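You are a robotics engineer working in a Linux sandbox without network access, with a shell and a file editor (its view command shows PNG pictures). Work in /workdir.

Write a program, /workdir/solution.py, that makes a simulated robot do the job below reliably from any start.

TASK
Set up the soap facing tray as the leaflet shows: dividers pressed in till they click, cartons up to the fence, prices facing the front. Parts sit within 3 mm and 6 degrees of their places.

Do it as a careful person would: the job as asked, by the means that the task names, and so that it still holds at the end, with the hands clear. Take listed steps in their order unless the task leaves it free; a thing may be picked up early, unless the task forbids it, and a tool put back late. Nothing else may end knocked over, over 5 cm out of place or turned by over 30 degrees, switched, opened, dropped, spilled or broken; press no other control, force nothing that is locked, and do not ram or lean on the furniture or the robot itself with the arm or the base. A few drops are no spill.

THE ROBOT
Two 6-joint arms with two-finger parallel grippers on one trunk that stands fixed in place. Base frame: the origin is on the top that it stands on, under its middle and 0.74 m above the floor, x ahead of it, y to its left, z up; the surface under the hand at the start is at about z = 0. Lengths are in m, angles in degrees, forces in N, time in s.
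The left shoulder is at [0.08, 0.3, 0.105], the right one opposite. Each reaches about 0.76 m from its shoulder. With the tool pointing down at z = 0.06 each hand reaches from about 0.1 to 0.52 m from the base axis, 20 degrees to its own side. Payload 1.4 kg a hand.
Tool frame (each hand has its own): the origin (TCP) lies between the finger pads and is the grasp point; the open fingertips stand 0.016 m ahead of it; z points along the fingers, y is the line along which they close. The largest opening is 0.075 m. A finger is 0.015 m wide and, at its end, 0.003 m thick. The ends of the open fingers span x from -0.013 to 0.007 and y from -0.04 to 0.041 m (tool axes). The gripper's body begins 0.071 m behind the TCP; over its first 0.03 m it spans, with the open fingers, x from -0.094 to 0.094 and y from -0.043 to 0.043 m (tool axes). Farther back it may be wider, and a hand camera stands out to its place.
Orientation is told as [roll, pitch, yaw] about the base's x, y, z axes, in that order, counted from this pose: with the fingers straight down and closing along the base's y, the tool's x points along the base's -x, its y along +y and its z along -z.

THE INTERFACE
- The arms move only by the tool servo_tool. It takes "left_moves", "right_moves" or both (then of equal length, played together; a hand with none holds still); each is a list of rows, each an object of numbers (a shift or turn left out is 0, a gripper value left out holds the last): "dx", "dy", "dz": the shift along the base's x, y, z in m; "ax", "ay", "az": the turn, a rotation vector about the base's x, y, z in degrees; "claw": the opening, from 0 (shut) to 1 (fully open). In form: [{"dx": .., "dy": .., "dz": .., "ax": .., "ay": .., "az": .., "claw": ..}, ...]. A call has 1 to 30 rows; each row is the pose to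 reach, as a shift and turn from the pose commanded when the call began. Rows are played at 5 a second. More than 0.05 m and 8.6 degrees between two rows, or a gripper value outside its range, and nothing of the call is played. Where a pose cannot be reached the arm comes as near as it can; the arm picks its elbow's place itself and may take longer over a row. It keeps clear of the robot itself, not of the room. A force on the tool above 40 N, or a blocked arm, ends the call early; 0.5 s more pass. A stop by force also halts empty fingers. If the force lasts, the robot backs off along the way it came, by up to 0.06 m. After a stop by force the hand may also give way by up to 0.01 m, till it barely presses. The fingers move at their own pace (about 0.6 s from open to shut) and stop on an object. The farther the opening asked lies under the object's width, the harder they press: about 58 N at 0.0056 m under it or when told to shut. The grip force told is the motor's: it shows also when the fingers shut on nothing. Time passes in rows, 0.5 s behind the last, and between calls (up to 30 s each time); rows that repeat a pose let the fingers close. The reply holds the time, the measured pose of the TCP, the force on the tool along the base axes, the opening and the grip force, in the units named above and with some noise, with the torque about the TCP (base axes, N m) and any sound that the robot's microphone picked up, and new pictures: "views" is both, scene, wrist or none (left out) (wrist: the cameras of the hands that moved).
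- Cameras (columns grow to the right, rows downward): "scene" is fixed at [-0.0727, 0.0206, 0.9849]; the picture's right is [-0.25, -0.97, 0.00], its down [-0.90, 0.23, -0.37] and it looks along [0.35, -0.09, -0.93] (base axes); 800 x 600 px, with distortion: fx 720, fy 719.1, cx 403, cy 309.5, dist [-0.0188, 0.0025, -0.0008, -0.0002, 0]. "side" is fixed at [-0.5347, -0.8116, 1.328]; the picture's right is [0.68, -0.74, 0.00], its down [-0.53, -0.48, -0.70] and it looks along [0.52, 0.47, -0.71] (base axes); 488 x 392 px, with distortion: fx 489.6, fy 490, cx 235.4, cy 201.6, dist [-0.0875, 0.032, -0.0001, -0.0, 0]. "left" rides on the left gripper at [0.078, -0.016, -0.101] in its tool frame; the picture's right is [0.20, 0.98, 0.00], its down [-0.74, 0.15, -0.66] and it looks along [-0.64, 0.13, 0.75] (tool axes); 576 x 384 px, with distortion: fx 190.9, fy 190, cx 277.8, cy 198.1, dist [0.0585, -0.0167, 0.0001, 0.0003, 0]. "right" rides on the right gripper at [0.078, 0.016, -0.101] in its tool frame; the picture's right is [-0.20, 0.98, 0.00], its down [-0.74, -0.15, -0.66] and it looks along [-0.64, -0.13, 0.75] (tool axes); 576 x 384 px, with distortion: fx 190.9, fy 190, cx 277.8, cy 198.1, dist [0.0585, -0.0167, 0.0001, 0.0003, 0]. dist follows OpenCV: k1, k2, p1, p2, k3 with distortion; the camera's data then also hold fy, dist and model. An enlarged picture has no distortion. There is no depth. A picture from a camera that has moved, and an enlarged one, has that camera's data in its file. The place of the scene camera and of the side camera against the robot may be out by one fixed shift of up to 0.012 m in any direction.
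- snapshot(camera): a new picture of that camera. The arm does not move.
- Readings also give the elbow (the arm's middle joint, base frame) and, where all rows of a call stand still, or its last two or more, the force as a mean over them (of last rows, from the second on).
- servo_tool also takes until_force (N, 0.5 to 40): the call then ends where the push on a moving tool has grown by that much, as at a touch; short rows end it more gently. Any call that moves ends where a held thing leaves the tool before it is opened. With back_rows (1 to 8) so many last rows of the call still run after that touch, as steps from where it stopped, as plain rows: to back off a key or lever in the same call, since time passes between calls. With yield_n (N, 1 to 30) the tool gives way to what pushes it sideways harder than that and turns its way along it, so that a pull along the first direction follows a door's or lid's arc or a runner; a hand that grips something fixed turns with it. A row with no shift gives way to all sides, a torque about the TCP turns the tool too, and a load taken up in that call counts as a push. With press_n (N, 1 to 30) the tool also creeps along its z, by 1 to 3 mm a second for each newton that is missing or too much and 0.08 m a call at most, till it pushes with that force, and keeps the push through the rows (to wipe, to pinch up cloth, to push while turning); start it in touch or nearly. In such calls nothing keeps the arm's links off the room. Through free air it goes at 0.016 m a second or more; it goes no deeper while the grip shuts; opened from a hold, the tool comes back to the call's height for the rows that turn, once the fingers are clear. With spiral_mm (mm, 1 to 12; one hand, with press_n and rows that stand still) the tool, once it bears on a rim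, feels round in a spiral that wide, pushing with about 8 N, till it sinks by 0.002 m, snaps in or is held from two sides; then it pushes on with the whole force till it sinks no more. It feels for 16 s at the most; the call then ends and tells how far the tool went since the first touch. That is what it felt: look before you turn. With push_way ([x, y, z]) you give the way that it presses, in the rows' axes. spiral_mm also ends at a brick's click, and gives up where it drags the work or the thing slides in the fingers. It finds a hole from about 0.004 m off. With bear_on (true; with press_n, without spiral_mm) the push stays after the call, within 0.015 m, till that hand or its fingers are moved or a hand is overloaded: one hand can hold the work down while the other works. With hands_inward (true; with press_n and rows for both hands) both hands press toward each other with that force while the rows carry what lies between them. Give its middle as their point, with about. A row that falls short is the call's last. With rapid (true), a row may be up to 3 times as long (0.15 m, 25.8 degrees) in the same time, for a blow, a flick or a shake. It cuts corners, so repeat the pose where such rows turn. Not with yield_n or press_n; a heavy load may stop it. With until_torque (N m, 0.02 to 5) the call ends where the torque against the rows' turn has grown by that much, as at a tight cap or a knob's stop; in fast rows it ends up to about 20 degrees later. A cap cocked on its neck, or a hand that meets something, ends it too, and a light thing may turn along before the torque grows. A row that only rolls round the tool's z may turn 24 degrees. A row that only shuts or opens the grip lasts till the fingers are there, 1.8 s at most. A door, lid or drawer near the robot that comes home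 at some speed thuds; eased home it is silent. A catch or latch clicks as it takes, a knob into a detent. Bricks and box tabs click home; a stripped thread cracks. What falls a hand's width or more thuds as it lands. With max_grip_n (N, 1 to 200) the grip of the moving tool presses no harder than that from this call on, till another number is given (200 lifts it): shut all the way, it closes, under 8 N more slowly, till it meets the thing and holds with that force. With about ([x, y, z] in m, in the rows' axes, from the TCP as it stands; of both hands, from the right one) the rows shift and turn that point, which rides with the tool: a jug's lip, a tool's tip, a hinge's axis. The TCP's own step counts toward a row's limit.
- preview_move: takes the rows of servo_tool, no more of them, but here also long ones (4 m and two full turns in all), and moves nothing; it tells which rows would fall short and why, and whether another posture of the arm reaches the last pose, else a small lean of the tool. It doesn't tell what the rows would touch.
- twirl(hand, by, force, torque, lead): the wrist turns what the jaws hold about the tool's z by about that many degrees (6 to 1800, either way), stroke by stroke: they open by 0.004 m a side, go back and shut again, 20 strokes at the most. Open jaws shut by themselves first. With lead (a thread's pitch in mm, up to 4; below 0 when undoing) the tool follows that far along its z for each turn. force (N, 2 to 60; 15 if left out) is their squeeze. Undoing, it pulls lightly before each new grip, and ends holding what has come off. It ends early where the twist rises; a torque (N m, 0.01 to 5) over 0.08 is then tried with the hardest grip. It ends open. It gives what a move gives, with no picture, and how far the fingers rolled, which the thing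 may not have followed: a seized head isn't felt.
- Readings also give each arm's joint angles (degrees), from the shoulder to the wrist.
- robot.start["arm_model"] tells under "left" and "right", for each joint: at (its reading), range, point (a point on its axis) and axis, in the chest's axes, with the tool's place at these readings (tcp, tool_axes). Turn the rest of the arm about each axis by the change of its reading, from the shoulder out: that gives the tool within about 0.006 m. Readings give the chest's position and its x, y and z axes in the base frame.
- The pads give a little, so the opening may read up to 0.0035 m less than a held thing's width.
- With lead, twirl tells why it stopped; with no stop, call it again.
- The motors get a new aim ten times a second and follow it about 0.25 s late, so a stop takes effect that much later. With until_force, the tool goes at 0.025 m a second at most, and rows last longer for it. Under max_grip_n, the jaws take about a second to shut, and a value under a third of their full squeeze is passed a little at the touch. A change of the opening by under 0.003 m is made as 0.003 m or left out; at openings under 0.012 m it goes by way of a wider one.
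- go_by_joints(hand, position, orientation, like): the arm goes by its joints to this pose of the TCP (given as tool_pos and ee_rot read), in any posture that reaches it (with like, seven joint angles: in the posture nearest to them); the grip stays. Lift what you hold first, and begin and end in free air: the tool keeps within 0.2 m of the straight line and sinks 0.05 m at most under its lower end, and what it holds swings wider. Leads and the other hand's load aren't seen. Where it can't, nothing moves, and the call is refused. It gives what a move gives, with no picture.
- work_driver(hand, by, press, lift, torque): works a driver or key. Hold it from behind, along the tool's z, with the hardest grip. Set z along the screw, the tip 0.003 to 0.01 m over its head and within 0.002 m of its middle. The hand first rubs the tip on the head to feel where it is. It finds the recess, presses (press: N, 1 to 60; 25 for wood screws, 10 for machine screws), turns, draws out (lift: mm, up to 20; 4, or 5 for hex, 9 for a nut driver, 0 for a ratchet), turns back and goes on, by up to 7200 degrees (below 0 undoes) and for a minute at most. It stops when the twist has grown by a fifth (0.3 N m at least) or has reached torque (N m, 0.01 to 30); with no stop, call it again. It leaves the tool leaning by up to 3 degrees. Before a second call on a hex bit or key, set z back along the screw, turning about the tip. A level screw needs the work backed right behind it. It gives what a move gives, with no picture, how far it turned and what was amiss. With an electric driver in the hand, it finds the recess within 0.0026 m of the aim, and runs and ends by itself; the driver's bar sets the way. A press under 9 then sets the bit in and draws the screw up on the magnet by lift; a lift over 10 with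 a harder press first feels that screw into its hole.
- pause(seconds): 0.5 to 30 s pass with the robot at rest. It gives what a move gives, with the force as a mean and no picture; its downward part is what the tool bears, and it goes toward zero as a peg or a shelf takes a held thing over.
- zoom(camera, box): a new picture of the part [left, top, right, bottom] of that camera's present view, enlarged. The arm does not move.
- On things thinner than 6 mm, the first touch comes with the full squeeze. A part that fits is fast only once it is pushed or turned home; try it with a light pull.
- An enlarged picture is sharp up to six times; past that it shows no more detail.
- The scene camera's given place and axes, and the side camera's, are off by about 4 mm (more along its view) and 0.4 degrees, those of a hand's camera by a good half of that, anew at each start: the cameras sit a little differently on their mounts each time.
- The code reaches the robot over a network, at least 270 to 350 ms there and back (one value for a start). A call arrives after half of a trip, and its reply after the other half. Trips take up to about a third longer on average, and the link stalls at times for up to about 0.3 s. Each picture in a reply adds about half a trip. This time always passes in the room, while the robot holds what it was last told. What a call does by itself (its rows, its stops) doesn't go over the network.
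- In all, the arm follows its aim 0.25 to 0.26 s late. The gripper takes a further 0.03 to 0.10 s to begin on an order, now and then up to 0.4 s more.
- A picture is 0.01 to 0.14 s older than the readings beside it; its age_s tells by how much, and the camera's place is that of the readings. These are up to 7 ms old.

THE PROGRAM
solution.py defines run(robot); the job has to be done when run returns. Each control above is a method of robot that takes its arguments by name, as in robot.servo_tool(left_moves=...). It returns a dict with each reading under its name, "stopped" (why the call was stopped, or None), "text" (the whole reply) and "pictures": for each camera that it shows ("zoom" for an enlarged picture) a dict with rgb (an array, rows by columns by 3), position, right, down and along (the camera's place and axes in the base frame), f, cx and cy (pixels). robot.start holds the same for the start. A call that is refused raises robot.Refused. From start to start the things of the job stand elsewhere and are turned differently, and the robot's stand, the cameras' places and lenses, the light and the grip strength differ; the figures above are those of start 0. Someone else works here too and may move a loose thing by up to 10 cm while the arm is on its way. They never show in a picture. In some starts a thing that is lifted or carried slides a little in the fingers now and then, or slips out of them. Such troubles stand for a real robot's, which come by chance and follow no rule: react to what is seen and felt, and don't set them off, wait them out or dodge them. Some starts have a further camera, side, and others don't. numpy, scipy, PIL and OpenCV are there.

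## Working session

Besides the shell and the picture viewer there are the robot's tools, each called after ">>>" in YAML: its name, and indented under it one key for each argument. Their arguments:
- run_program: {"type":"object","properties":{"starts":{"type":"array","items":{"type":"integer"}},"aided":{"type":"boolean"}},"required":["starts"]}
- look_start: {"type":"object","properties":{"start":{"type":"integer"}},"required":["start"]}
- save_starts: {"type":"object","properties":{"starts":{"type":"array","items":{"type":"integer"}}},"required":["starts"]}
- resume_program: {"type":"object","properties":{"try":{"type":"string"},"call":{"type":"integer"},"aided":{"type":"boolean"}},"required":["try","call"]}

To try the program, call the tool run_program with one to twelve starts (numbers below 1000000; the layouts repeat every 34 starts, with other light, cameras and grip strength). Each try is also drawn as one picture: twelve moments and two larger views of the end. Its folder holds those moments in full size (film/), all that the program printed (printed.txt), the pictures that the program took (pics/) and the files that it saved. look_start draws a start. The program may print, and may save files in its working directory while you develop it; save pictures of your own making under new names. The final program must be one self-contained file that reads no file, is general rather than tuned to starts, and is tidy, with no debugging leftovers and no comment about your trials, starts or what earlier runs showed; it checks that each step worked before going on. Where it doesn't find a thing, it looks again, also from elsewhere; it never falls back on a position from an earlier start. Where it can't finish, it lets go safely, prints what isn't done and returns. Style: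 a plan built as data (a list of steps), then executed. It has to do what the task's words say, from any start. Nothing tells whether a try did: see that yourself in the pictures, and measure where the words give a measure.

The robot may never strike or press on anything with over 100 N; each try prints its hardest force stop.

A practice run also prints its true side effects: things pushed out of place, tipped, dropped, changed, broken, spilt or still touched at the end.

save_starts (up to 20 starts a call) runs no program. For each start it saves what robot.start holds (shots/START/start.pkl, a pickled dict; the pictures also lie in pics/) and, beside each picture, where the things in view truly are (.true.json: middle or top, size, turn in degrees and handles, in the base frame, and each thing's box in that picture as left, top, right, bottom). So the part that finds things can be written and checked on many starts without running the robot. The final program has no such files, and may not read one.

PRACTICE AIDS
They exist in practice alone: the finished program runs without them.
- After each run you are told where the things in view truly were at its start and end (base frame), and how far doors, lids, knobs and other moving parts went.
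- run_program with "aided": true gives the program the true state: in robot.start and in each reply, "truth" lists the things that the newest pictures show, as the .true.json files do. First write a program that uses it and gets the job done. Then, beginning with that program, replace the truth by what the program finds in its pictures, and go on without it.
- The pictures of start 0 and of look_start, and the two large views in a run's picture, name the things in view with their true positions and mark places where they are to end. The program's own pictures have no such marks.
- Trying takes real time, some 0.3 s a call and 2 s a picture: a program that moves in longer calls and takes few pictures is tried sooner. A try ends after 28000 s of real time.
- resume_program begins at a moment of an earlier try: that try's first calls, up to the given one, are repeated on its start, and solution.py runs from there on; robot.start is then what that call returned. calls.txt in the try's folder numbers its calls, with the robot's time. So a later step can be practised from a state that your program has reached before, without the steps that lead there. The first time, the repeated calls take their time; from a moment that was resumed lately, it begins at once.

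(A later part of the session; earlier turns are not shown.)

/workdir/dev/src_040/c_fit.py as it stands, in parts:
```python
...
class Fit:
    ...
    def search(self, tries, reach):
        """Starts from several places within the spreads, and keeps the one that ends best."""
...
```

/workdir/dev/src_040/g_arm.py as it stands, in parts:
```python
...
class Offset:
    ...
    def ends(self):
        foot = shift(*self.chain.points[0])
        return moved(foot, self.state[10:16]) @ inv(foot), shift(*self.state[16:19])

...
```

>>> run_program:
  starts: [263,258,235,236,237,238,239,240,241,242,243,244]

```text
start 263: the program ran to its end; ended at 1807 s after 959 calls; force stops 0; side effects: none; picture: runs/040_start263/film.png
truly, at the start (base frame, m): facing tray base middle [0.387, -0.031, 0.016], turned -94.0 degrees; pull sled middle [0.585, 0.366, 0.027], turned 122.0 degrees; pull sled middle [0.47, 0.259, 0.027], turned -67.0 degrees; pull sled middle [0.454, 0.157, 0.027], turned -105.0 degrees; front fence middle [0.504, -0.032, 0.023], turned -92.0 degrees; pink price ticket middle [0.272, -0.053, 0.006], turned -78.0 degrees; pink soap carton middle [0.265, -0.232, 0.036], turned 140.0 degrees; pink soap carton middle [0.472, -0.213, 0.036], turned -89.0 degrees; green price ticket middle [0.531, -0.262, 0.005], turned -14.0 degrees; green soap carton middle [0.379, -0.29, 0.036], turned -84.0 degrees; green soap carton middle [0.362, -0.208, 0.036], turned -77.0 degrees; yellow price ticket middle [0.211, 0.256, 0.005], turned -138.0 degrees; yellow soap carton middle [0.218, -0.319, 0.036], turned -78.0 degrees; yellow soap carton middle [0.453, -0.292, 0.036], turned 26.0 degrees; lane divider middle [0.312, 0.275, 0.033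], turned -96.0 degrees; lane divider middle [0.308, 0.235, 0.033], turned -96.0 degrees
truly, at the end (base frame, m): facing tray base middle [0.387, -0.031, 0.016], turned -94.0 degrees; pull sled middle [0.372, 0.04, 0.037], turned -94.0 degrees; pull sled middle [0.366, -0.03, 0.037], turned -94.0 degrees; pull sled middle [0.362, -0.1, 0.037], turned -94.0 degrees; front fence middle [0.338, -0.028, 0.028], turned -94.0 degrees; pink price ticket middle [0.342, 0.042, 0.04], turned -94.0 degrees; pink soap carton middle [0.364, 0.04, 0.05], turned -94.0 degrees; pink soap carton middle [0.395, 0.038, 0.05], turned -94.0 degrees; green price ticket middle [0.338, -0.029, 0.04], turned -93.0 degrees; green soap carton middle [0.39, -0.032, 0.05], turned -93.0 degrees; green soap carton middle [0.36, -0.029, 0.05], turned -94.0 degrees; yellow price ticket middle [0.333, -0.099, 0.04], turned -93.0 degrees; yellow soap carton middle [0.384, -0.101, 0.05], turned 87.0 degrees; yellow soap carton middle [0.354, -0.1, 0.05], turned 87.0 degrees; lane divider middle [0.387, -0.067, 0.033], turned -94.0 degrees; lane divider middle [0.392, 0.003, 0.033], turned -94.0 degrees

start 258: the program ran to its end; ended at 1612 s after 843 calls; force stops 0; side effects: none; picture: runs/040_start258/film.png
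truly, at the start (base frame, m): facing tray base middle [0.37, -0.043, 0.016], turned -93.0 degrees; pull sled middle [0.569, 0.357, 0.027], turned -88.0 degrees; pull sled middle [0.409, 0.279, 0.027], turned 171.0 degrees; pull sled middle [0.451, 0.158, 0.027], turned -66.0 degrees; front fence middle [0.493, -0.078, 0.023], turned -91.0 degrees; pink price ticket middle [0.213, -0.242, 0.005], turned 77.0 degrees; pink soap carton middle [0.177, -0.132, 0.036], turned -102.0 degrees; pink soap carton middle [0.537, -0.205, 0.036], turned -77.0 degrees; green price ticket middle [0.177, 0.179, 0.005], turned -74.0 degrees; green soap carton middle [0.278, -0.227, 0.036], turned -101.0 degrees; green soap carton middle [0.355, -0.279, 0.036], turned 1.0 degrees; yellow price ticket middle [0.201, 0.243, 0.005], turned 99.0 degrees; yellow soap carton middle [0.399, -0.36, 0.036], turned -61.0 degrees; yellow soap carton middle [0.553, -0.283, 0.036], turned -114.0 degrees; lane divider middle [0.304, 0.278, 0.033], turned -93.0 degrees; lane divider middle [0.301, 0.238, 0.033], turned -93.0 degrees
truly, at the end (base frame, m): facing tray base middle [0.37, -0.043, 0.016], turned -93.0 degrees; pull sled middle [0.351, 0.029, 0.037], turned -93.0 degrees; pull sled middle [0.35, -0.042, 0.037], turned -93.0 degrees; pull sled middle [0.346, -0.111, 0.037], turned -93.0 degrees; front fence middle [0.321, -0.04, 0.028], turned -93.0 degrees; pink price ticket middle [0.324, 0.028, 0.04], turned -93.0 degrees; pink soap carton middle [0.346, 0.028, 0.05], turned -93.0 degrees; pink soap carton middle [0.377, 0.027, 0.05], turned -93.0 degrees; green price ticket middle [0.32, -0.041, 0.04], turned -93.0 degrees; green soap carton middle [0.341, -0.042, 0.05],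 turned -93.0 degrees; green soap carton middle [0.374, -0.042, 0.05], turned -92.0 degrees; yellow price ticket middle [0.316, -0.111, 0.04], turned -93.0 degrees; yellow soap carton middle [0.337, -0.111, 0.05], turned -93.0 degrees; yellow soap carton middle [0.37, -0.112, 0.05], turned -93.0 degrees; lane divider middle [0.374, -0.008, 0.033], turned -93.0 degrees; lane divider middle [0.378, 0.062, 0.033], turned -93.0 degrees

start 235: the program ran to its end; ended at 1559 s after 793 calls; force stops 0; side effects: none; picture: runs/040_start235/film.png
truly, at the start (base frame, m): facing tray base middle [0.375, -0.032, 0.016], turned -94.0 degrees; pull sled middle [0.506, 0.362, 0.027], turned 94.0 degrees; pull sled middle [0.462, 0.28, 0.027], turned -80.0 degrees; pull sled middle [0.44, 0.181, 0.027], turned 96.0 degrees; front fence middle [0.5, -0.014, 0.023], turned -99.0 degrees; pink price ticket middle [0.196, -0.152, 0.005], turned 164.0 degrees; pink soap carton middle [0.27, -0.21, 0.036], turned -78.0 degrees; pink soap carton middle [0.522, -0.214, 0.036], turned -11.0 degrees; green price ticket middle [0.159, 0.171, 0.005], turned 53.0 degrees; green soap carton middle [0.409, -0.292, 0.036], turned -85.0 degrees; green soap carton middle [0.348, -0.213, 0.036], turned -92.0 degrees; yellow price ticket middle [0.179, -0.222, 0.005], turned -92.0 degrees; yellow soap carton middle [0.3, -0.289, 0.036], turned 141.0 degrees; yellow soap carton middle [0.484, -0.276, 0.036], turned -86.0 degrees; lane divider middle [0.29, 0.293, 0.033], turned -96.0 degrees; lane divider middle [0.286, 0.253, 0.033], turned -96.0 degrees
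truly, at the end (base frame, m): facing tray base middle [0.375, -0.032, 0.016], turned -94.0 degrees; pull sled middle [0.354, -0.03, 0.037], turned -94.0 degrees; pull sled middle [0.348, -0.1, 0.037], turned -94.0 degrees; pull sled middle [0.358, 0.04, 0.037], turned -94.0 degrees; front fence middle [0.325, -0.028, 0.028], turned -94.0 degrees; pink price ticket middle [0.33, 0.041, 0.04], turned -94.0 degrees; pink soap carton middle [0.382, 0.039, 0.05], turned -94.0 degrees; pink soap carton middle [0.352, 0.04, 0.05], turned 86.0 degrees; green price ticket middle [0.324, -0.028, 0.04], turned -94.0 degrees; green soap carton middle [0.378, -0.031, 0.05], turned -94.0 degrees; green soap carton middle [0.346, -0.031, 0.05], turned -94.0 degrees; yellow price ticket middle [0.32, -0.097, 0.04], turned -94.0 degrees; yellow soap carton middle [0.342, -0.099, 0.05], turned 86.0 degrees; yellow soap carton middle [0.372, -0.102, 0.05], turned -94.0 degrees; lane divider middle [0.38, 0.003, 0.033], turned -94.0 degrees; lane divider middle [0.375, -0.067, 0.033], turned -94.0 degrees
At the sled: the left hand has no free way down.
At the yellow ticket: the right arm was stopped: the pose is out of its reach.

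start 236: the program ran to its end; ended at 1726 s after 931 calls; force stops 0; side effects: none; picture: runs/040_start236/film.png
truly, at the start (base frame, m): facing tray base middle [0.389, 0.128, 0.016], turned -89.0 degrees; pull sled middle [0.523, 0.456, 0.027], turned 80.0 degrees; pull sled middle [0.436, 0.352, 0.027], turned -95.0 degrees; pull sled middle [0.116, 0.173, 0.027], turned 176.0 degrees; front fence middle [0.507, 0.07, 0.023], turned -91.0 degrees; pink price ticket middle [0.24, -0.175, 0.005], turned -103.0 degrees; pink soap carton middle [0.282, -0.102, 0.036], turned 137.0 degrees; pink soap carton middle [0.459, -0.133, 0.036], turned 25.0 degrees; green price ticket middle [0.153, -0.037, 0.005], turned 37.0 degrees; green soap carton middle [0.394, -0.226, 0.036], turned -67.0 degrees; green soap carton middle [0.389, -0.153, 0.036], turned -64.0 degrees; yellow price ticket middle [0.519, 0.232, 0.005], turned -134.0 degrees; yellow soap carton middle [0.29, -0.216, 0.036], turned -13.0 degrees; yellow soap carton middle [0.594, -0.18, 0.036], turned -118.0 degrees; lane divider middle [0.239, 0.423, 0.033], turned -68.0 degrees; lane divider middle [0.253, 0.386, 0.033], turned -68.0 degrees
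truly, at the end (base frame, m): facing tray base middle [0.389, 0.128, 0.016], turned -89.0 degrees; pull sled middle [0.366, 0.198, 0.037], turned -88.0 degrees; pull sled middle [0.369, 0.058, 0.037], turned -89.0 degrees; pull sled middle [0.367, 0.127, 0.037], turned -88.0 degrees; front fence middle [0.34, 0.127, 0.028], turned -89.0 degrees; pink price ticket middle [0.338, 0.196, 0.04], turned -89.0 degrees; pink soap carton middle [0.36, 0.197, 0.05], turned 91.0 degrees; pink soap carton middle [0.39, 0.199, 0.05], turned 91.0 degrees; green price ticket middle [0.339, 0.127, 0.04], turned -89.0 degrees; green soap carton middle [0.391, 0.128, 0.05], turned 91.0 degrees; green soap carton middle [0.361, 0.128, 0.05], turned -89.0 degrees; yellow price ticket middle [0.341, 0.058, 0.04], turned -89.0 degrees; yellow soap carton middle [0.362, 0.056, 0.05], turned 93.0 degrees; yellow soap carton middle [0.394, 0.058, 0.05], turned -88.0 degrees; lane divider middle [0.391, 0.163, 0.033], turned -89.0 degrees; lane divider middle [0.393, 0.093, 0.033], turned -88.0 degrees
At the pink ticket: the pink ticket does not go between its guides.
At the green carton: the left camera does not show the green carton and the tray as expected.

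start 237: the program ran to its end; ended at 1789 s after 916 calls; force stops 0; side effects: none; picture: runs/040_start237/film.png
truly, at the start (base frame, m): facing tray base middle [0.381, 0.11, 0.016], turned -88.0 degrees; pull sled middle [0.572, 0.461, 0.027], turned 80.0 degrees; pull sled middle [0.441, 0.365, 0.027], turned 61.0 degrees; pull sled middle [0.454, 0.28, 0.027], turned -90.0 degrees; front fence middle [0.502, 0.092, 0.023], turned -88.0 degrees; pink price ticket middle [0.207, -0.063, 0.005], turned 12.0 degrees; pink soap carton middle [0.277, -0.101, 0.036], turned -111.0 degrees; pink soap carton middle [0.484, -0.093, 0.036], turned -102.0 degrees; green price ticket middle [0.337, -0.283, 0.005], turned -103.0 degrees; green soap carton middle [0.343, -0.213, 0.036], turned -77.0 degrees; green soap carton middle [0.352, -0.11, 0.036], turned -134.0 degrees; yellow price ticket middle [0.186, 0.04, 0.005], turned -175.0 degrees; yellow soap carton middle [0.242, -0.176, 0.036], turned 176.0 degrees; yellow soap carton middle [0.567, -0.138, 0.036], turned -89.0 degrees; lane divider middle [0.265, 0.444, 0.033], turned -96.0 degrees; lane divider middle [0.26, 0.404, 0.033], turned -96.0 degrees
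truly, at the end (base frame, m): facing tray base middle [0.381, 0.11, 0.016], turned -88.0 degrees; pull sled middle [0.361, 0.109, 0.037], turned -88.0 degrees; pull sled middle [0.362, 0.04, 0.037], turned -88.0 degrees; pull sled middle [0.357, 0.18, 0.037], turned -88.0 degrees; front fence middle [0.332, 0.108, 0.028], turned -88.0 degrees; pink price ticket middle [0.329, 0.178, 0.04], turned -88.0 degrees; pink soap carton middle [0.35, 0.179, 0.05], turned -88.0 degrees; pink soap carton middle [0.382, 0.18, 0.05], turned -88.0 degrees; green price ticket middle [0.331, 0.107, 0.04], turned -88.0 degrees; green soap carton middle [0.384, 0.11, 0.05], turned 92.0 degrees; green soap carton middle [0.353, 0.11, 0.05], turned -88.0 degrees; yellow price ticket middle [0.334, 0.04, 0.04], turned -88.0 degrees; yellow soap carton middle [0.355, 0.039, 0.05], turned 92.0 degrees; yellow soap carton middle [0.388, 0.041, 0.05], turned -88.0 degrees; lane divider middle [0.385, 0.075, 0.033], turned -88.0 degrees; lane divider middle [0.388, 0.005, 0.033], turned -88.0 degrees
At the sled: the left camera does not show the sled as expected.

start 238: the program ran to its end; ended at 1515 s after 771 calls; force stops 0; side effects: none; picture: runs/040_start238/film.png
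truly, at the start (base frame, m): facing tray base middle [0.383, -0.022, 0.016], turned -91.0 degrees; pull sled middle [0.429, 0.36, 0.027], turned -77.0 degrees; pull sled middle [0.397, 0.243, 0.027], turned -88.0 degrees; pull sled middle [0.356, 0.18, 0.027], turned 91.0 degrees; front fence middle [0.5, -0.031, 0.023], turned -99.0 degrees; pink price ticket middle [0.212, 0.026, 0.005], turned -92.0 degrees; pink soap carton middle [0.244, -0.172, 0.036], turned -153.0 degrees; pink soap carton middle [0.528, -0.235, 0.036], turned -23.0 degrees; green price ticket middle [0.184, -0.068, 0.005], turned 47.0 degrees; green soap carton middle [0.398, -0.339, 0.036], turned -81.0 degrees; green soap carton middle [0.347, -0.214, 0.036], turned 16.0 degrees; yellow price ticket middle [0.173, 0.12, 0.005], turned 104.0 degrees; yellow soap carton middle [0.245, -0.304, 0.036], turned 74.0 degrees; yellow soap carton middle [0.443, -0.232, 0.036], turned -61.0 degrees; lane divider middle [0.223, 0.325, 0.033], turned -96.0 degrees; lane divider middle [0.219, 0.286, 0.033], turned -96.0 degrees
truly, at the end (base frame, m): facing tray base middle [0.383, -0.022, 0.016], turned -91.0 degrees; pull sled middle [0.362, -0.022, 0.037], turned -92.0 degrees; pull sled middle [0.361, -0.092, 0.037], turned -91.0 degrees; pull sled middle [0.364, 0.048, 0.037], turned -91.0 degrees; front fence middle [0.334, -0.021, 0.028], turned -91.0 degrees; pink price ticket middle [0.335, 0.049, 0.04], turned -91.0 degrees; pink soap carton middle [0.356, 0.048, 0.05], turned -91.0 degrees; pink soap carton middle [0.387, 0.047, 0.05], turned -91.0 degrees; green price ticket middle [0.333, -0.022, 0.04], turned -91.0 degrees; green soap carton middle [0.354, -0.022, 0.05],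 turned -91.0 degrees; green soap carton middle [0.387, -0.023, 0.05], turned -92.0 degrees; yellow price ticket middle [0.332, -0.092, 0.04], turned -91.0 degrees; yellow soap carton middle [0.384, -0.092, 0.05], turned 89.0 degrees; yellow soap carton middle [0.353, -0.092, 0.05], turned -91.0 degrees; lane divider middle [0.387, 0.013, 0.033], turned -91.0 degrees; lane divider middle [0.388, 0.083, 0.033], turned -91.0 degrees

start 239: the program ran to its end; ended at 1585 s after 830 calls; force stops 0; side effects: none; picture: runs/040_start239/film.png
truly, at the start (base frame, m): facing tray base middle [0.389, -0.033, 0.016], turned -86.0 degrees; pull sled middle [0.462, 0.317, 0.027], turned -79.0 degrees; pull sled middle [0.471, 0.244, 0.027], turned 85.0 degrees; pull sled middle [0.454, 0.175, 0.027], turned -84.0 degrees; front fence middle [0.505, -0.01, 0.023], turned -90.0 degrees; pink price ticket middle [0.18, 0.151, 0.005], turned -171.0 degrees; pink soap carton middle [0.178, -0.087, 0.036], turned -82.0 degrees; pink soap carton middle [0.525, -0.24, 0.036], turned -116.0 degrees; green price ticket middle [0.186, -0.242, 0.005], turned -159.0 degrees; green soap carton middle [0.404, -0.328, 0.036], turned -65.0 degrees; green soap carton middle [0.27, -0.173, 0.036], turned -82.0 degrees; yellow price ticket middle [0.188, 0.094, 0.005], turned 87.0 degrees; yellow soap carton middle [0.398, -0.246, 0.036], turned -106.0 degrees; yellow soap carton middle [0.526, -0.329, 0.036], turned -65.0 degrees; lane divider middle [0.238, 0.33, 0.033], turned -90.0 degrees; lane divider middle [0.239, 0.29, 0.033], turned -90.0 degrees
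truly, at the end (base frame, m): facing tray base middle [0.389, -0.033, 0.016], turned -86.0 degrees; pull sled middle [0.368, -0.034, 0.037], turned -86.0 degrees; pull sled middle [0.362, 0.035, 0.037], turned -85.0 degrees; pull sled middle [0.374, -0.104, 0.037], turned -85.0 degrees; front fence middle [0.34, -0.036, 0.028], turned -86.0 degrees; pink price ticket middle [0.334, 0.033, 0.04], turned -86.0 degrees; pink soap carton middle [0.355, 0.035, 0.05], turned -85.0 degrees; pink soap carton middle [0.387, 0.037, 0.05], turned -86.0 degrees; green price ticket middle [0.34, -0.037, 0.04], turned -86.0 degrees; green soap carton middle [0.392, -0.033, 0.05], turned -85.0 degrees; green soap carton middle [0.361, -0.035, 0.05], turned -85.0 degrees; yellow price ticket middle [0.345, -0.108, 0.04], turned -86.0 degrees; yellow soap carton middle [0.366, -0.105, 0.05], turned -86.0 degrees; yellow soap carton middle [0.397, -0.102, 0.05], turned -85.0 degrees; lane divider middle [0.389, 0.002, 0.033], turned -86.0 degrees; lane divider middle [0.384, 0.072, 0.033], turned -86.0 degrees
At the pink ticket: the right camera does not show the pink ticket as expected.
At the pink ticket: the pink ticket lies another way than it seemed to.
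At the pink ticket: the pink ticket lies another way than it seemed to.

start 240: the program ran to its end; ended at 1709 s after 923 calls; force stops 0; side effects: none; picture: runs/040_start240/film.png
truly, at the start (base frame, m): facing tray base middle [0.366, 0.085, 0.016], turned -91.0 degrees; pull sled middle [0.551, 0.488, 0.027], turned 94.0 degrees; pull sled middle [0.463, 0.372, 0.027], turned -98.0 degrees; pull sled middle [0.449, 0.283, 0.027], turned -67.0 degrees; front fence middle [0.489, 0.082, 0.023], turned -81.0 degrees; pink price ticket middle [0.341, -0.088, 0.005], turned -94.0 degrees; pink soap carton middle [0.251, -0.079, 0.036], turned -68.0 degrees; pink soap carton middle [0.577, -0.094, 0.036], turned 83.0 degrees; green price ticket middle [0.365, -0.291, 0.005], turned -88.0 degrees; green soap carton middle [0.507, -0.122, 0.036], turned -59.0 degrees; green soap carton middle [0.42, -0.119, 0.036], turned -112.0 degrees; yellow price ticket middle [0.168, 0.185, 0.005], turned 128.0 degrees; yellow soap carton middle [0.215, -0.222, 0.036], turned -65.0 degrees; yellow soap carton middle [0.36, -0.172, 0.036], turned -103.0 degrees; lane divider middle [0.298, 0.399, 0.033], turned -108.0 degrees; lane divider middle [0.286, 0.361, 0.033], turned -108.0 degrees
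truly, at the end (base frame, m): facing tray base middle [0.366, 0.085, 0.016], turned -91.0 degrees; pull sled middle [0.346, 0.156, 0.037], turned -91.0 degrees; pull sled middle [0.344, 0.086, 0.037], turned -92.0 degrees; pull sled middle [0.344, 0.016, 0.037], turned -91.0 degrees; front fence middle [0.316, 0.087, 0.028], turned -91.0 degrees; pink price ticket middle [0.318, 0.156, 0.04], turned -91.0 degrees; pink soap carton middle [0.339, 0.155, 0.05], turned -91.0 degrees; pink soap carton middle [0.371, 0.155, 0.05], turned -91.0 degrees; green price ticket middle [0.316, 0.087, 0.04], turned -91.0 degrees; green soap carton middle [0.369, 0.085, 0.05], turned -90.0 degrees; green soap carton middle [0.338, 0.086, 0.05], turned -91.0 degrees; yellow price ticket middle [0.315, 0.016, 0.04], turned -91.0 degrees; yellow soap carton middle [0.367, 0.015, 0.05], turned 89.0 degrees; yellow soap carton middle [0.336, 0.017, 0.05], turned -91.0 degrees; lane divider middle [0.368, 0.05, 0.033], turned -91.0 degrees; lane divider middle [0.366, -0.02, 0.033], turned -91.0 degrees

start 241: the program ran to its end; ended at 1602 s after 889 calls; force stops 0; side effects: none; picture: runs/040_start241/film.png
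truly, at the start (base frame, m): facing tray base middle [0.393, -0.018, 0.016], turned -94.0 degrees; pull sled middle [0.543, 0.37, 0.027], turned 88.0 degrees; pull sled middle [0.395, 0.267, 0.027], turned -67.0 degrees; pull sled middle [0.455, 0.177, 0.027], turned -79.0 degrees; front fence middle [0.505, -0.01, 0.023], turned -90.0 degrees; pink price ticket middle [0.289, 0.045, 0.008], turned 90.0 degrees; pink soap carton middle [0.224, -0.198, 0.036], turned -80.0 degrees; pink soap carton middle [0.533, -0.218, 0.036], turned -58.0 degrees; green price ticket middle [0.199, 0.084, 0.005], turned -67.0 degrees; green soap carton middle [0.374, -0.318, 0.036], turned -67.0 degrees; green soap carton middle [0.398, -0.202, 0.036], turned -166.0 degrees; yellow price ticket middle [0.202, -0.063, 0.005], turned -107.0 degrees; yellow soap carton middle [0.277, -0.272, 0.036], turned -26.0 degrees; yellow soap carton middle [0.436, -0.277, 0.036], turned -97.0 degrees; lane divider middle [0.209, 0.277, 0.033], turned -70.0 degrees; lane divider middle [0.223, 0.239, 0.033], turned -70.0 degrees
truly, at the end (base frame, m): facing tray base middle [0.393, -0.018, 0.016], turned -94.0 degrees; pull sled middle [0.378, 0.054, 0.037], turned -94.0 degrees; pull sled middle [0.374, -0.016, 0.037], turned -94.0 degrees; pull sled middle [0.367, -0.086, 0.037], turned -94.0 degrees; front fence middle [0.344, -0.015, 0.028], turned -94.0 degrees; pink price ticket middle [0.349, 0.053, 0.04], turned -94.0 degrees; pink soap carton middle [0.369, 0.053, 0.05], turned -93.0 degrees; pink soap carton middle [0.399, 0.052, 0.05], turned -93.0 degrees; green price ticket middle [0.344, -0.014, 0.04], turned -94.0 degrees; green soap carton middle [0.365, -0.017, 0.05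], turned -94.0 degrees; green soap carton middle [0.396, -0.018, 0.05], turned 86.0 degrees; yellow price ticket middle [0.339, -0.085, 0.04], turned -94.0 degrees; yellow soap carton middle [0.391, -0.087, 0.05], turned -94.0 degrees; yellow soap carton middle [0.36, -0.086, 0.05], turned -94.0 degrees; lane divider middle [0.403, 0.086, 0.033], turned -94.0 degrees; lane divider middle [0.398, 0.017, 0.033], turned -94.0 degrees
At the pink ticket: the pink ticket lies another way than it seemed to.

start 242: the program ran to its end; ended at 1790 s after 961 calls; force stops 0; side effects: none; picture: runs/040_start242/film.png
truly, at the start (base frame, m): facing tray base middle [0.392, -0.012, 0.016], turned -91.0 degrees; pull sled middle [0.465, 0.344, 0.027], turned -118.0 degrees; pull sled middle [0.449, 0.254, 0.027], turned -94.0 degrees; pull sled middle [0.411, 0.169, 0.027], turned -98.0 degrees; front fence middle [0.504, -0.002, 0.023], turned -92.0 degrees; pink price ticket middle [0.197, 0.091, 0.005], turned -122.0 degrees; pink soap carton middle [0.199, -0.177, 0.036], turned -94.0 degrees; pink soap carton middle [0.456, -0.232, 0.036], turned -155.0 degrees; green price ticket middle [0.309, -0.161, 0.005], turned -5.0 degrees; green soap carton middle [0.253, -0.207, 0.036], turned -80.0 degrees; green soap carton middle [0.35, -0.224, 0.036], turned -90.0 degrees; yellow price ticket middle [0.245, 0.133, 0.005], turned 15.0 degrees; yellow soap carton middle [0.331, -0.316, 0.036], turned 33.0 degrees; yellow soap carton middle [0.581, -0.24, 0.036], turned -49.0 degrees; lane divider middle [0.211, 0.326, 0.033], turned -71.0 degrees; lane divider middle [0.224, 0.288, 0.033], turned -71.0 degrees
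truly, at the end (base frame, m): facing tray base middle [0.392, -0.012, 0.016], turned -91.0 degrees; pull sled middle [0.371, 0.059, 0.037], turned -91.0 degrees; pull sled middle [0.372, -0.012, 0.037], turned -91.0 degrees; pull sled middle [0.371, -0.082, 0.037], turned -90.0 degrees; front fence middle [0.343, -0.011, 0.028], turned -91.0 degrees; pink price ticket middle [0.343, 0.06, 0.04], turned -91.0 degrees; pink soap carton middle [0.366, 0.058, 0.05], turned -91.0 degrees; pink soap carton middle [0.396, 0.058, 0.05], turned 89.0 degrees; green price ticket middle [0.342, -0.01, 0.04], turned -91.0 degrees; green soap carton middle [0.395, -0.012, 0.05], turned -91.0 degrees; green soap carton middle [0.363, -0.012, 0.05], turned -91.0 degrees; yellow price ticket middle [0.341, -0.082, 0.04], turned -91.0 degrees; yellow soap carton middle [0.362, -0.082, 0.05], turned 89.0 degrees; yellow soap carton middle [0.394, -0.081, 0.05], turned -90.0 degrees; lane divider middle [0.396, 0.093, 0.033], turned -91.0 degrees; lane divider middle [0.395, 0.023, 0.033], turned -91.0 degrees

start 243: the program ran to its end; ended at 1397 s after 741 calls; force stops 0; side effects: none; picture: runs/040_start243/film.png
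truly, at the start (base frame, m): facing tray base middle [0.378, 0.086, 0.016], turned -86.0 degrees; pull sled middle [0.644, 0.459, 0.027], turned 70.0 degrees; pull sled middle [0.465, 0.375, 0.027], turned -84.0 degrees; pull sled middle [0.413, 0.268, 0.027], turned -102.0 degrees; front fence middle [0.503, 0.078, 0.023], turned -90.0 degrees; pink price ticket middle [0.194, 0.006, 0.005], turned -67.0 degrees; pink soap carton middle [0.294, -0.112, 0.036], turned -89.0 degrees; pink soap carton middle [0.535, -0.103, 0.036], turned -49.0 degrees; green price ticket middle [0.169, -0.118, 0.005], turned 74.0 degrees; green soap carton middle [0.399, -0.252, 0.036], turned -111.0 degrees; green soap carton middle [0.379, -0.12, 0.036], turned -105.0 degrees; yellow price ticket middle [0.192, -0.059, 0.005], turned 140.0 degrees; yellow soap carton middle [0.293, -0.215, 0.036], turned -88.0 degrees; yellow soap carton middle [0.462, -0.092, 0.036], turned -35.0 degrees; lane divider middle [0.239, 0.389, 0.033], turned -79.0 degrees; lane divider middle [0.246, 0.35, 0.033], turned -79.0 degrees
truly, at the end (base frame, m): facing tray base middle [0.378, 0.086, 0.016], turned -86.0 degrees; pull sled middle [0.353, 0.154, 0.037], turned -86.0 degrees; pull sled middle [0.358, 0.085, 0.037], turned -86.0 degrees; pull sled middle [0.362, 0.015, 0.037], turned -86.0 degrees; front fence middle [0.329, 0.083, 0.028], turned -86.0 degrees; pink price ticket middle [0.324, 0.153, 0.04], turned -86.0 degrees; pink soap carton middle [0.346, 0.153, 0.05], turned -86.0 degrees; pink soap carton middle [0.376, 0.156, 0.05], turned 94.0 degrees; green price ticket middle [0.329, 0.083, 0.04], turned -86.0 degrees; green soap carton middle [0.382, 0.085, 0.05], turned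 -87.0 degrees; green soap carton middle [0.35, 0.084, 0.05], turned -86.0 degrees; yellow price ticket middle [0.333, 0.014, 0.04], turned -87.0 degrees; yellow soap carton middle [0.355, 0.015, 0.05], turned -86.0 degrees; yellow soap carton middle [0.385, 0.017, 0.05], turned -86.0 degrees; lane divider middle [0.383, 0.051, 0.033], turned -86.0 degrees; lane divider middle [0.378, 0.121, 0.033], turned -86.0 degrees

start 244: the program ran to its end; ended at 1688 s after 885 calls; force stops 0; side effects: none; picture: runs/040_start244/film.png
truly, at the start (base frame, m): facing tray base middle [0.383, 0.107, 0.016], turned -88.0 degrees; pull sled middle [0.468, 0.466, 0.027], turned -86.0 degrees; pull sled middle [0.449, 0.394, 0.027], turned -98.0 degrees; pull sled middle [0.382, 0.304, 0.027], turned -107.0 degrees; front fence middle [0.494, 0.098, 0.023], turned -90.0 degrees; pink price ticket middle [0.222, 0.097, 0.011], turned 57.0 degrees; pink soap carton middle [0.188, -0.015, 0.036], turned -103.0 degrees; pink soap carton middle [0.471, -0.108, 0.036], turned -73.0 degrees; green price ticket middle [0.545, -0.11, 0.005], turned 11.0 degrees; green soap carton middle [0.362, -0.177, 0.036], turned -90.0 degrees; green soap carton middle [0.345, -0.106, 0.036], turned 57.0 degrees; yellow price ticket middle [0.194, 0.2, 0.005], turned -35.0 degrees; yellow soap carton middle [0.404, -0.257, 0.036], turned -120.0 degrees; yellow soap carton middle [0.455, -0.187, 0.036], turned -8.0 degrees; lane divider middle [0.25, 0.426, 0.033], turned -122.0 degrees; lane divider middle [0.229, 0.392, 0.033], turned -122.0 degrees
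truly, at the end (base frame, m): facing tray base middle [0.384, 0.107, 0.016], turned -89.0 degrees; pull sled middle [0.361, 0.176, 0.037], turned -89.0 degrees; pull sled middle [0.364, 0.036, 0.037], turned -89.0 degrees; pull sled middle [0.363, 0.106, 0.037], turned -89.0 degrees; front fence middle [0.334, 0.105, 0.028], turned -88.0 degrees; pink price ticket middle [0.332, 0.176, 0.04], turned -88.0 degrees; pink soap carton middle [0.353, 0.177, 0.05], turned -88.0 degrees; pink soap carton middle [0.383, 0.177, 0.05], turned 92.0 degrees; green price ticket middle [0.333, 0.107, 0.04], turned -88.0 degrees; green soap carton middle [0.387, 0.107, 0.05], turned 92.0 degrees; green soap carton middle [0.356, 0.105, 0.05], turned 92.0 degrees; yellow price ticket middle [0.335, 0.036, 0.04], turned -88.0 degrees; yellow soap carton middle [0.357, 0.036, 0.05], turned -89.0 degrees; yellow soap carton middle [0.388, 0.036, 0.05], turned -90.0 degrees; lane divider middle [0.389, 0.002, 0.033], turned -88.0 degrees; lane divider middle [0.387, 0.072, 0.033], turned -88.0 degrees
At the sled: the left camera does not show the sled as expected.
At the fence: the fence sticks in its guides.
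At the pink ticket: the pink ticket lies another way than it seemed to.
```

```bash
cd /workdir && cat dev/judge2.py && ls runs/040_start263 runs/040_start263/film | head -40 && grep -n "^PLAN" -A22 solution.py
```

```text
"""compact: start trayx trayy yaw | s x y a | f .. | pt/gt/yt | pc/gc/yc | d   (mm)"""
import sys,numpy as np
L={'p':-70,'g':0,'y':70}
for line in sys.stdin:
    P=[p.split() for p in line.split('|')]; s,cx,cy,yaw=P[0]; c=np.array([cx,cy],float); yaw=float(yaw); r=np.radians(yaw); R=np.array([[np.cos(r),np.sin(r)],[-np.sin(r),np.cos(r)]]); out=[]
    for k,*v in P[1:]:
        for x,y,a in np.array(v,float).reshape(-1,3):
            G={'s':[(x_,-21) for x_ in L.values()],'f':[(0,-49.4)],'d':[(x_,3.4) for x_ in(-105,-35,35,105)]}.get(k) or ([(L[k[0]],-49.4)] if k[1]=='t' else [(L[k[0]],y_) for y_ in(-27.8,3.2)])
            e=min((R@((x,y)-c)-g for g in G),key=np.linalg.norm); per=360 if k=='s' or k[-1]=='t' else 180; da=(a-yaw+per/2)%per-per/2
            out.append((round(float(np.linalg.norm(e)),1),k,np.round(e,1).tolist(),float(da)))
    print(s,len(out),sorted(out,reverse=True)[:2],'worst turn',max(abs(o[3]) for o in out))
runs/040_start263:
calls.txt
film
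film.png
pics
printed.txt
solution.py

runs/040_start263/film:
00_0s.png
01_75s.png
02_161s.png
03_293s.png
04_543s.png
05_684s.png
06_868s.png
07_1094s.png
08_1364s.png
09_1519s.png
10_1704s.png
11_1807s.png
3:PLAN lists the parts with their places on the tray, in the leaflet's order. For each of them the program finds the part
4-by fitting its shape to the camera pictures, plans a grasp and a route (with a hand-over or a rest if one hand cannot do
5-it), brings it in under the hand's camera, and checks the outcome with the scene camera before it goes on.
6-"""
7-from collections import Counter, namedtuple
8-from functools import cached_property, lru_cache
9-from itertools import combinations, product
10-
11-import cv2
12-import numpy as np
13-from scipy.spatial import ConvexHull
14-from scipy.spatial.transform import Rotation
15-
16-MM = 1e-3
17-DEG = np.pi / 180
18-X, Y, Z = np.eye(3)
19-
20-
21-# ---------------------------------------------------------------- frames
22-
23-def unit(v):
24-    return v / np.maximum(np.linalg.norm(v, axis=-1, keepdims=True), 1e-12)
25-
--
2296:PLAN = [
2297-    [("divider", (x, 3.4, 33)) for x in SOCKETS],
2298-    [("sled", (x, -21, 37)) for x in LANES.values()],
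2299-    [("fence", (0, FENCE_Y, 27.5))],
2300-    [(f"{paint} ticket", (x, FENCE_Y, 40)) for paint, x in LANES.items()],
2301-    [(f"{paint} carton", (x, -27.8, 50)) for paint, x in LANES.items()],
2302-    [(f"{paint} carton", (x, 3.2, 50)) for paint, x in LANES.items()]]
2303-
2304-
2305-# ---------------------------------------------------------------- seeing and getting about
2306-
2307-class Rig:
2308-    """The two arms and the cameras, with what they know of the table."""
2309-
2310-    GRIP_DOUBT = np.array([1.1 * MM, 0.4 * MM, 0.9 * MM, 0.4 * DEG, 0.9 * DEG, 0.4 * DEG])
2311-    SLIP_DOUBT = np.array([4 * MM, 0.3 * MM, 4 * MM, 0.3 * DEG, 6 * DEG, 0.3 * DEG])
2312-
2313-    def __init__(self, robot):
2314-        self.robot, self.world, self.clutter, self.clicked = robot, World(), Clutter(), False
2315-        self.visits = Counter()
2316-        self.arms = [Arm(self.call, robot.start, side) for side in ("left", "right")]
2317-        self.scene = Camera(self.call, "scene", robot.start["pictures"]["scene"], lambda view: self.eye.pose)
2318-        self.eye = Thing("eye", self.scene.whole.given, FIXTURES[0].shape)
```

View /workdir/runs/040_start263/film.png

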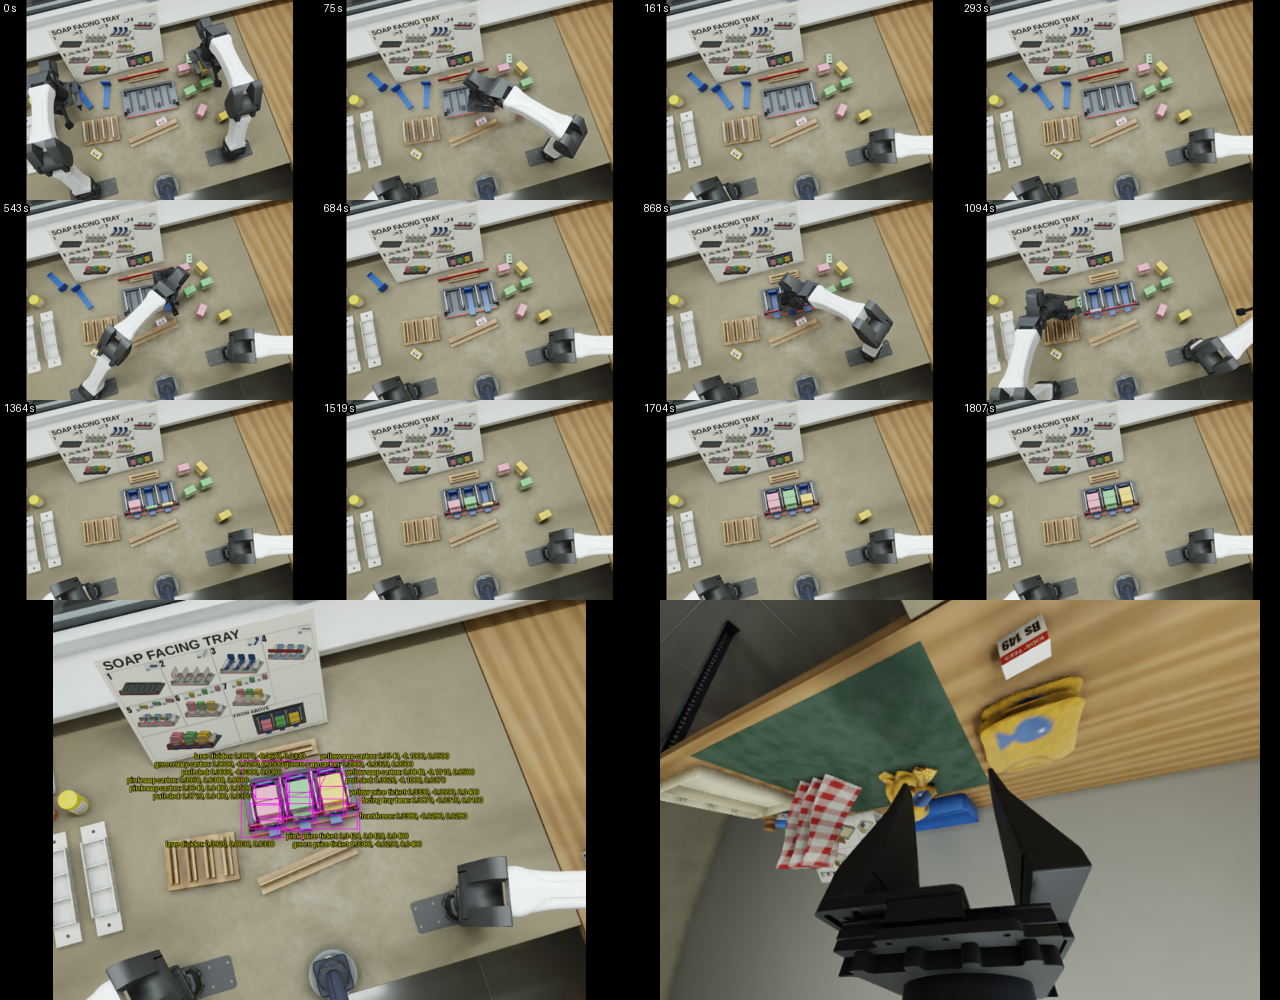

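```bash
cd /workdir && python dev/judge2.py <<'E'
263 387 -31 -94|s 372 40 -94 366 -30 -94 362 -100 -94|f 338 -28 -94|pt 342 42 -94|pc 364 40 -94 395 38 -94|gt 338 -29 -93|gc 390 -32 -93 360 -29 -94|yt 333 -99 -93|yc 384 -101 87 354 -100 87|d 387 -67 -94 392 3 -94
258 370 -43 -93|s 351 29 -93 350 -42 -93 346 -111 -93|f 321 -40 -93|pt 324 28 -93|pc 346 28 -93 377 27 -93|gt 320 -41 -93|gc 341 -42 -93 374 -42 -92|yt 316 -111 -93|yc 337 -111 -93 370 -112 -93|d 374 -8 -93 378 62 -93
235 375 -32 -94|s 354 -30 -94 348 -100 -94 358 40 -94|f 325 -28 -94|pt 330 41 -94|pc 382 39 -94 352 40 86|gt 324 -28 -94|gc 378 -31 -94 346 -31 -94|yt 320 -97 -94|yc 342 -99 86 372 -102 -94|d 380 3 -94 375 -67 -94
236 389 128 -89|s 366 198 -88 369 58 -89 367 127 -88|f 340 127 -89|pt 338 196 -89|pc 360 197 91 390 199 91|gt 339 127 -89|gc 391 128 91 361 128 -89|yt 341 58 -89|yc 362 56 93 394 58 -88|d 391 163 -89 393 93 -88
237 381 110 -88|s 361 109 -88 362 40 -88 357 180 -88|f 332 108 -88|pt 329 178 -88|pc 350 179 -88 382 180 -88|gt 331 107 -88|gc 384 110 92 353 110 -88|yt 334 40 -88|yc 355 39 92 388 41 -88|d 385 75 -88 388 5 -88
238 383 -22 -91|s 362 -22 -92 361 -92 -91 364 48 -91|f 334 -21 -91|pt 335 49 -91|pc 356 48 -91 387 47 -91|gt 333 -22 -91|gc 354 -22 -91 387 -23 -92|yt 332 -92 -91|yc 384 -92 89 353 -92 -91|d 387 13 -91 388 83 -91
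239 389 -33 -86|s 368 -34 -86 362 35 -85 374 -104 -85|f 340 -36 -86|pt 334 33 -86|pc 355 35 -85 387 37 -86|gt 340 -37 -86|gc 392 -33 -85 361 -35 -85|yt 345 -108 -86|yc 366 -105 -86 397 -102 -85|d 389 2 -86 384 72 -86
240 366 85 -91|s 346 156 -91 344 86 -92 344 16 -91|f 316 87 -91|pt 318 156 -91|pc 339 155 -91 371 155 -91|gt 316 87 -91|gc 369 85 -90 338 86 -91|yt 315 16 -91|yc 367 15 89 336 17 -91|d 368 50 -91 366 -20 -91
241 393 -18 -94|s 378 54 -94 374 -16 -94 367 -86 -94|f 344 -15 -94|pt 349 53 -94|pc 369 53 -93 399 52 -93|gt 344 -14 -94|gc 365 -17 -94 396 -18 86|yt 339 -85 -94|yc 391 -87 -94 360 -86 -94|d 403 86 -94 398 17 -94
242 392 -12 -91|s 371 59 -91 372 -12 -91 371 -82 -90|f 343 -11 -91|pt 343 60 -91|pc 366 58 -91 396 58 89|gt 342 -10 -91|gc 395 -12 -91 363 -12 -91|yt 341 -82 -91|yc 362 -82 89 394 -81 -90|d 396 93 -91 395 23 -91
243 378 86 -86|s 353 154 -86 358 85 -86 362 15 -86|f 329 83 -86|pt 324 153 -86|pc 346 153 -86 376 156 94|gt 329 83 -86|gc 382 85 -87 350 84 -86|yt 333 14 -87|yc 355 15 -86 385 17 -86|d 383 51 -86 378 121 -86
244 384 107 -88.5|s 361 176 -89 364 36 -89 363 106 -89|f 334 105 -88|pt 332 176 -88|pc 353 177 -88 383 177 92|gt 333 107 -88|gc 387 107 92 356 105 92|yt 335 36 -88|yc 357 36 -89 388 36 -90|d 389 2 -88 387 72 -88
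E
for s in 263 258 235 236 237 238 239 240 241 242 243 244; do echo $s $(grep -ci click runs/040_start$s/calls.txt) $(ls runs/040_start$s/pics | wc -l) $(wc -l < runs/040_start$s/printed.txt); done; tail -5 runs/040_start263/calls.txt | cut -c1-250; ls runs/040_start263/pics | tail -12
```

```text
263 15 [(1.6, 'yt', [1.6, 0.3], 1.0), (1.5, 'gt', [1.4, 0.4], 1.0)] worst turn 1.0
258 15 [(2.0, 's', [-0.9, -1.7], 0.0), (1.6, 'yc', [-0.4, -1.6], 0.0)] worst turn 1.0
235 15 [(1.8, 'pc', [-1.3, -1.2], 0.0), (1.8, 'gt', [-0.4, -1.8], 0.0)] worst turn 0.0
236 15 [(1.6, 'yc', [1.5, -0.5], 2.0), (1.4, 'pc', [-1.0, -1.0], 0.0)] worst turn 2.0
237 15 [(1.7, 'yt', [-1.7, -0.0], 0.0), (1.6, 'yc', [-0.8, 1.4], 0.0)] worst turn 0.0
238 15 [(1.3, 'gc', [0.5, -1.2], 0.0), (1.2, 'gc', [0.9, 0.8], -1.0)] worst turn 1.0
239 15 [(1.8, 'yt', [1.7, 0.3], 0.0), (1.4, 'pc', [-0.2, -1.4], 1.0)] worst turn 1.0
240 15 [(1.8, 'yc', [-1.5, -1.0], 0.0), (1.6, 'd', [-0.0, -1.6], 0.0)] worst turn 1.0
241 15 [(2.3, 'pt', [2.2, 0.6], 0.0), (2.1, 'pc', [-0.2, -2.1], 1.0)] worst turn 1.0
242 15 [(1.4, 's', [-0.6, -1.2], 0.0), (1.4, 'pt', [-1.1, -0.8], 0.0)] worst turn 1.0
243 15 [(1.5, 'gc', [1.3, 0.7], -1.0), (1.4, 'yt', [-1.3, -0.5], -1.0)] worst turn 1.0
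244 15 [(2.4, 'pc', [-0.0, -2.4], 0.5), (2.1, 'gt', [-1.3, -1.6], 0.5)] worst turn 1.5
263 0 412 0
258 0 370 0
235 0 380 2
236 0 418 2
237 0 436 1
238 0 358 0
239 0 388 3
240 0 456 0
241 0 370 1
242 0 394 0
243 0 390 0
244 0 466 3
955 1797.5 s servo_tool
956 1798.8 s servo_tool
957 1805.7 s servo_tool
958 1806.1 s snapshot
959 1806.7 s zoom
983_zoom.json
983_zoom.png
987_scene.json
987_scene.png
988_zoom.json
988_zoom.png
990_zoom.json
990_zoom.png
992_zoom.json
992_zoom.png
999_zoom.json
999_zoom.png
```

```bash
cd /workdir && cat > /tmp/ends.py <<'E'
import glob,re,cv2,numpy as np
T=[]
for s in (263,258,235,236,237,238,239,240,241,242,243,244):
    f=sorted(glob.glob(f'runs/040_start{s}/pics/*_zoom.png'),key=lambda p:int(re.search(r'/(\d+)_zoom',p)[1]))[-1]
    im=cv2.imread(f); h,w=im.shape[:2]; k=min(480/w,360/h); im=cv2.resize(im,None,fx=k,fy=k,interpolation=cv2.INTER_AREA)
    t=np.zeros((360,480,3),np.uint8); t[:im.shape[0],:im.shape[1]]=im; cv2.putText(t,str(s),(5,20),0,0.7,(0,255,255),2); T.append(t)
cv2.imwrite('/tmp/ends.png',np.vstack([np.hstack(T[i:i+4]) for i in (0,4,8)]))
E
python /tmp/ends.py
```

```text
(no output)
```

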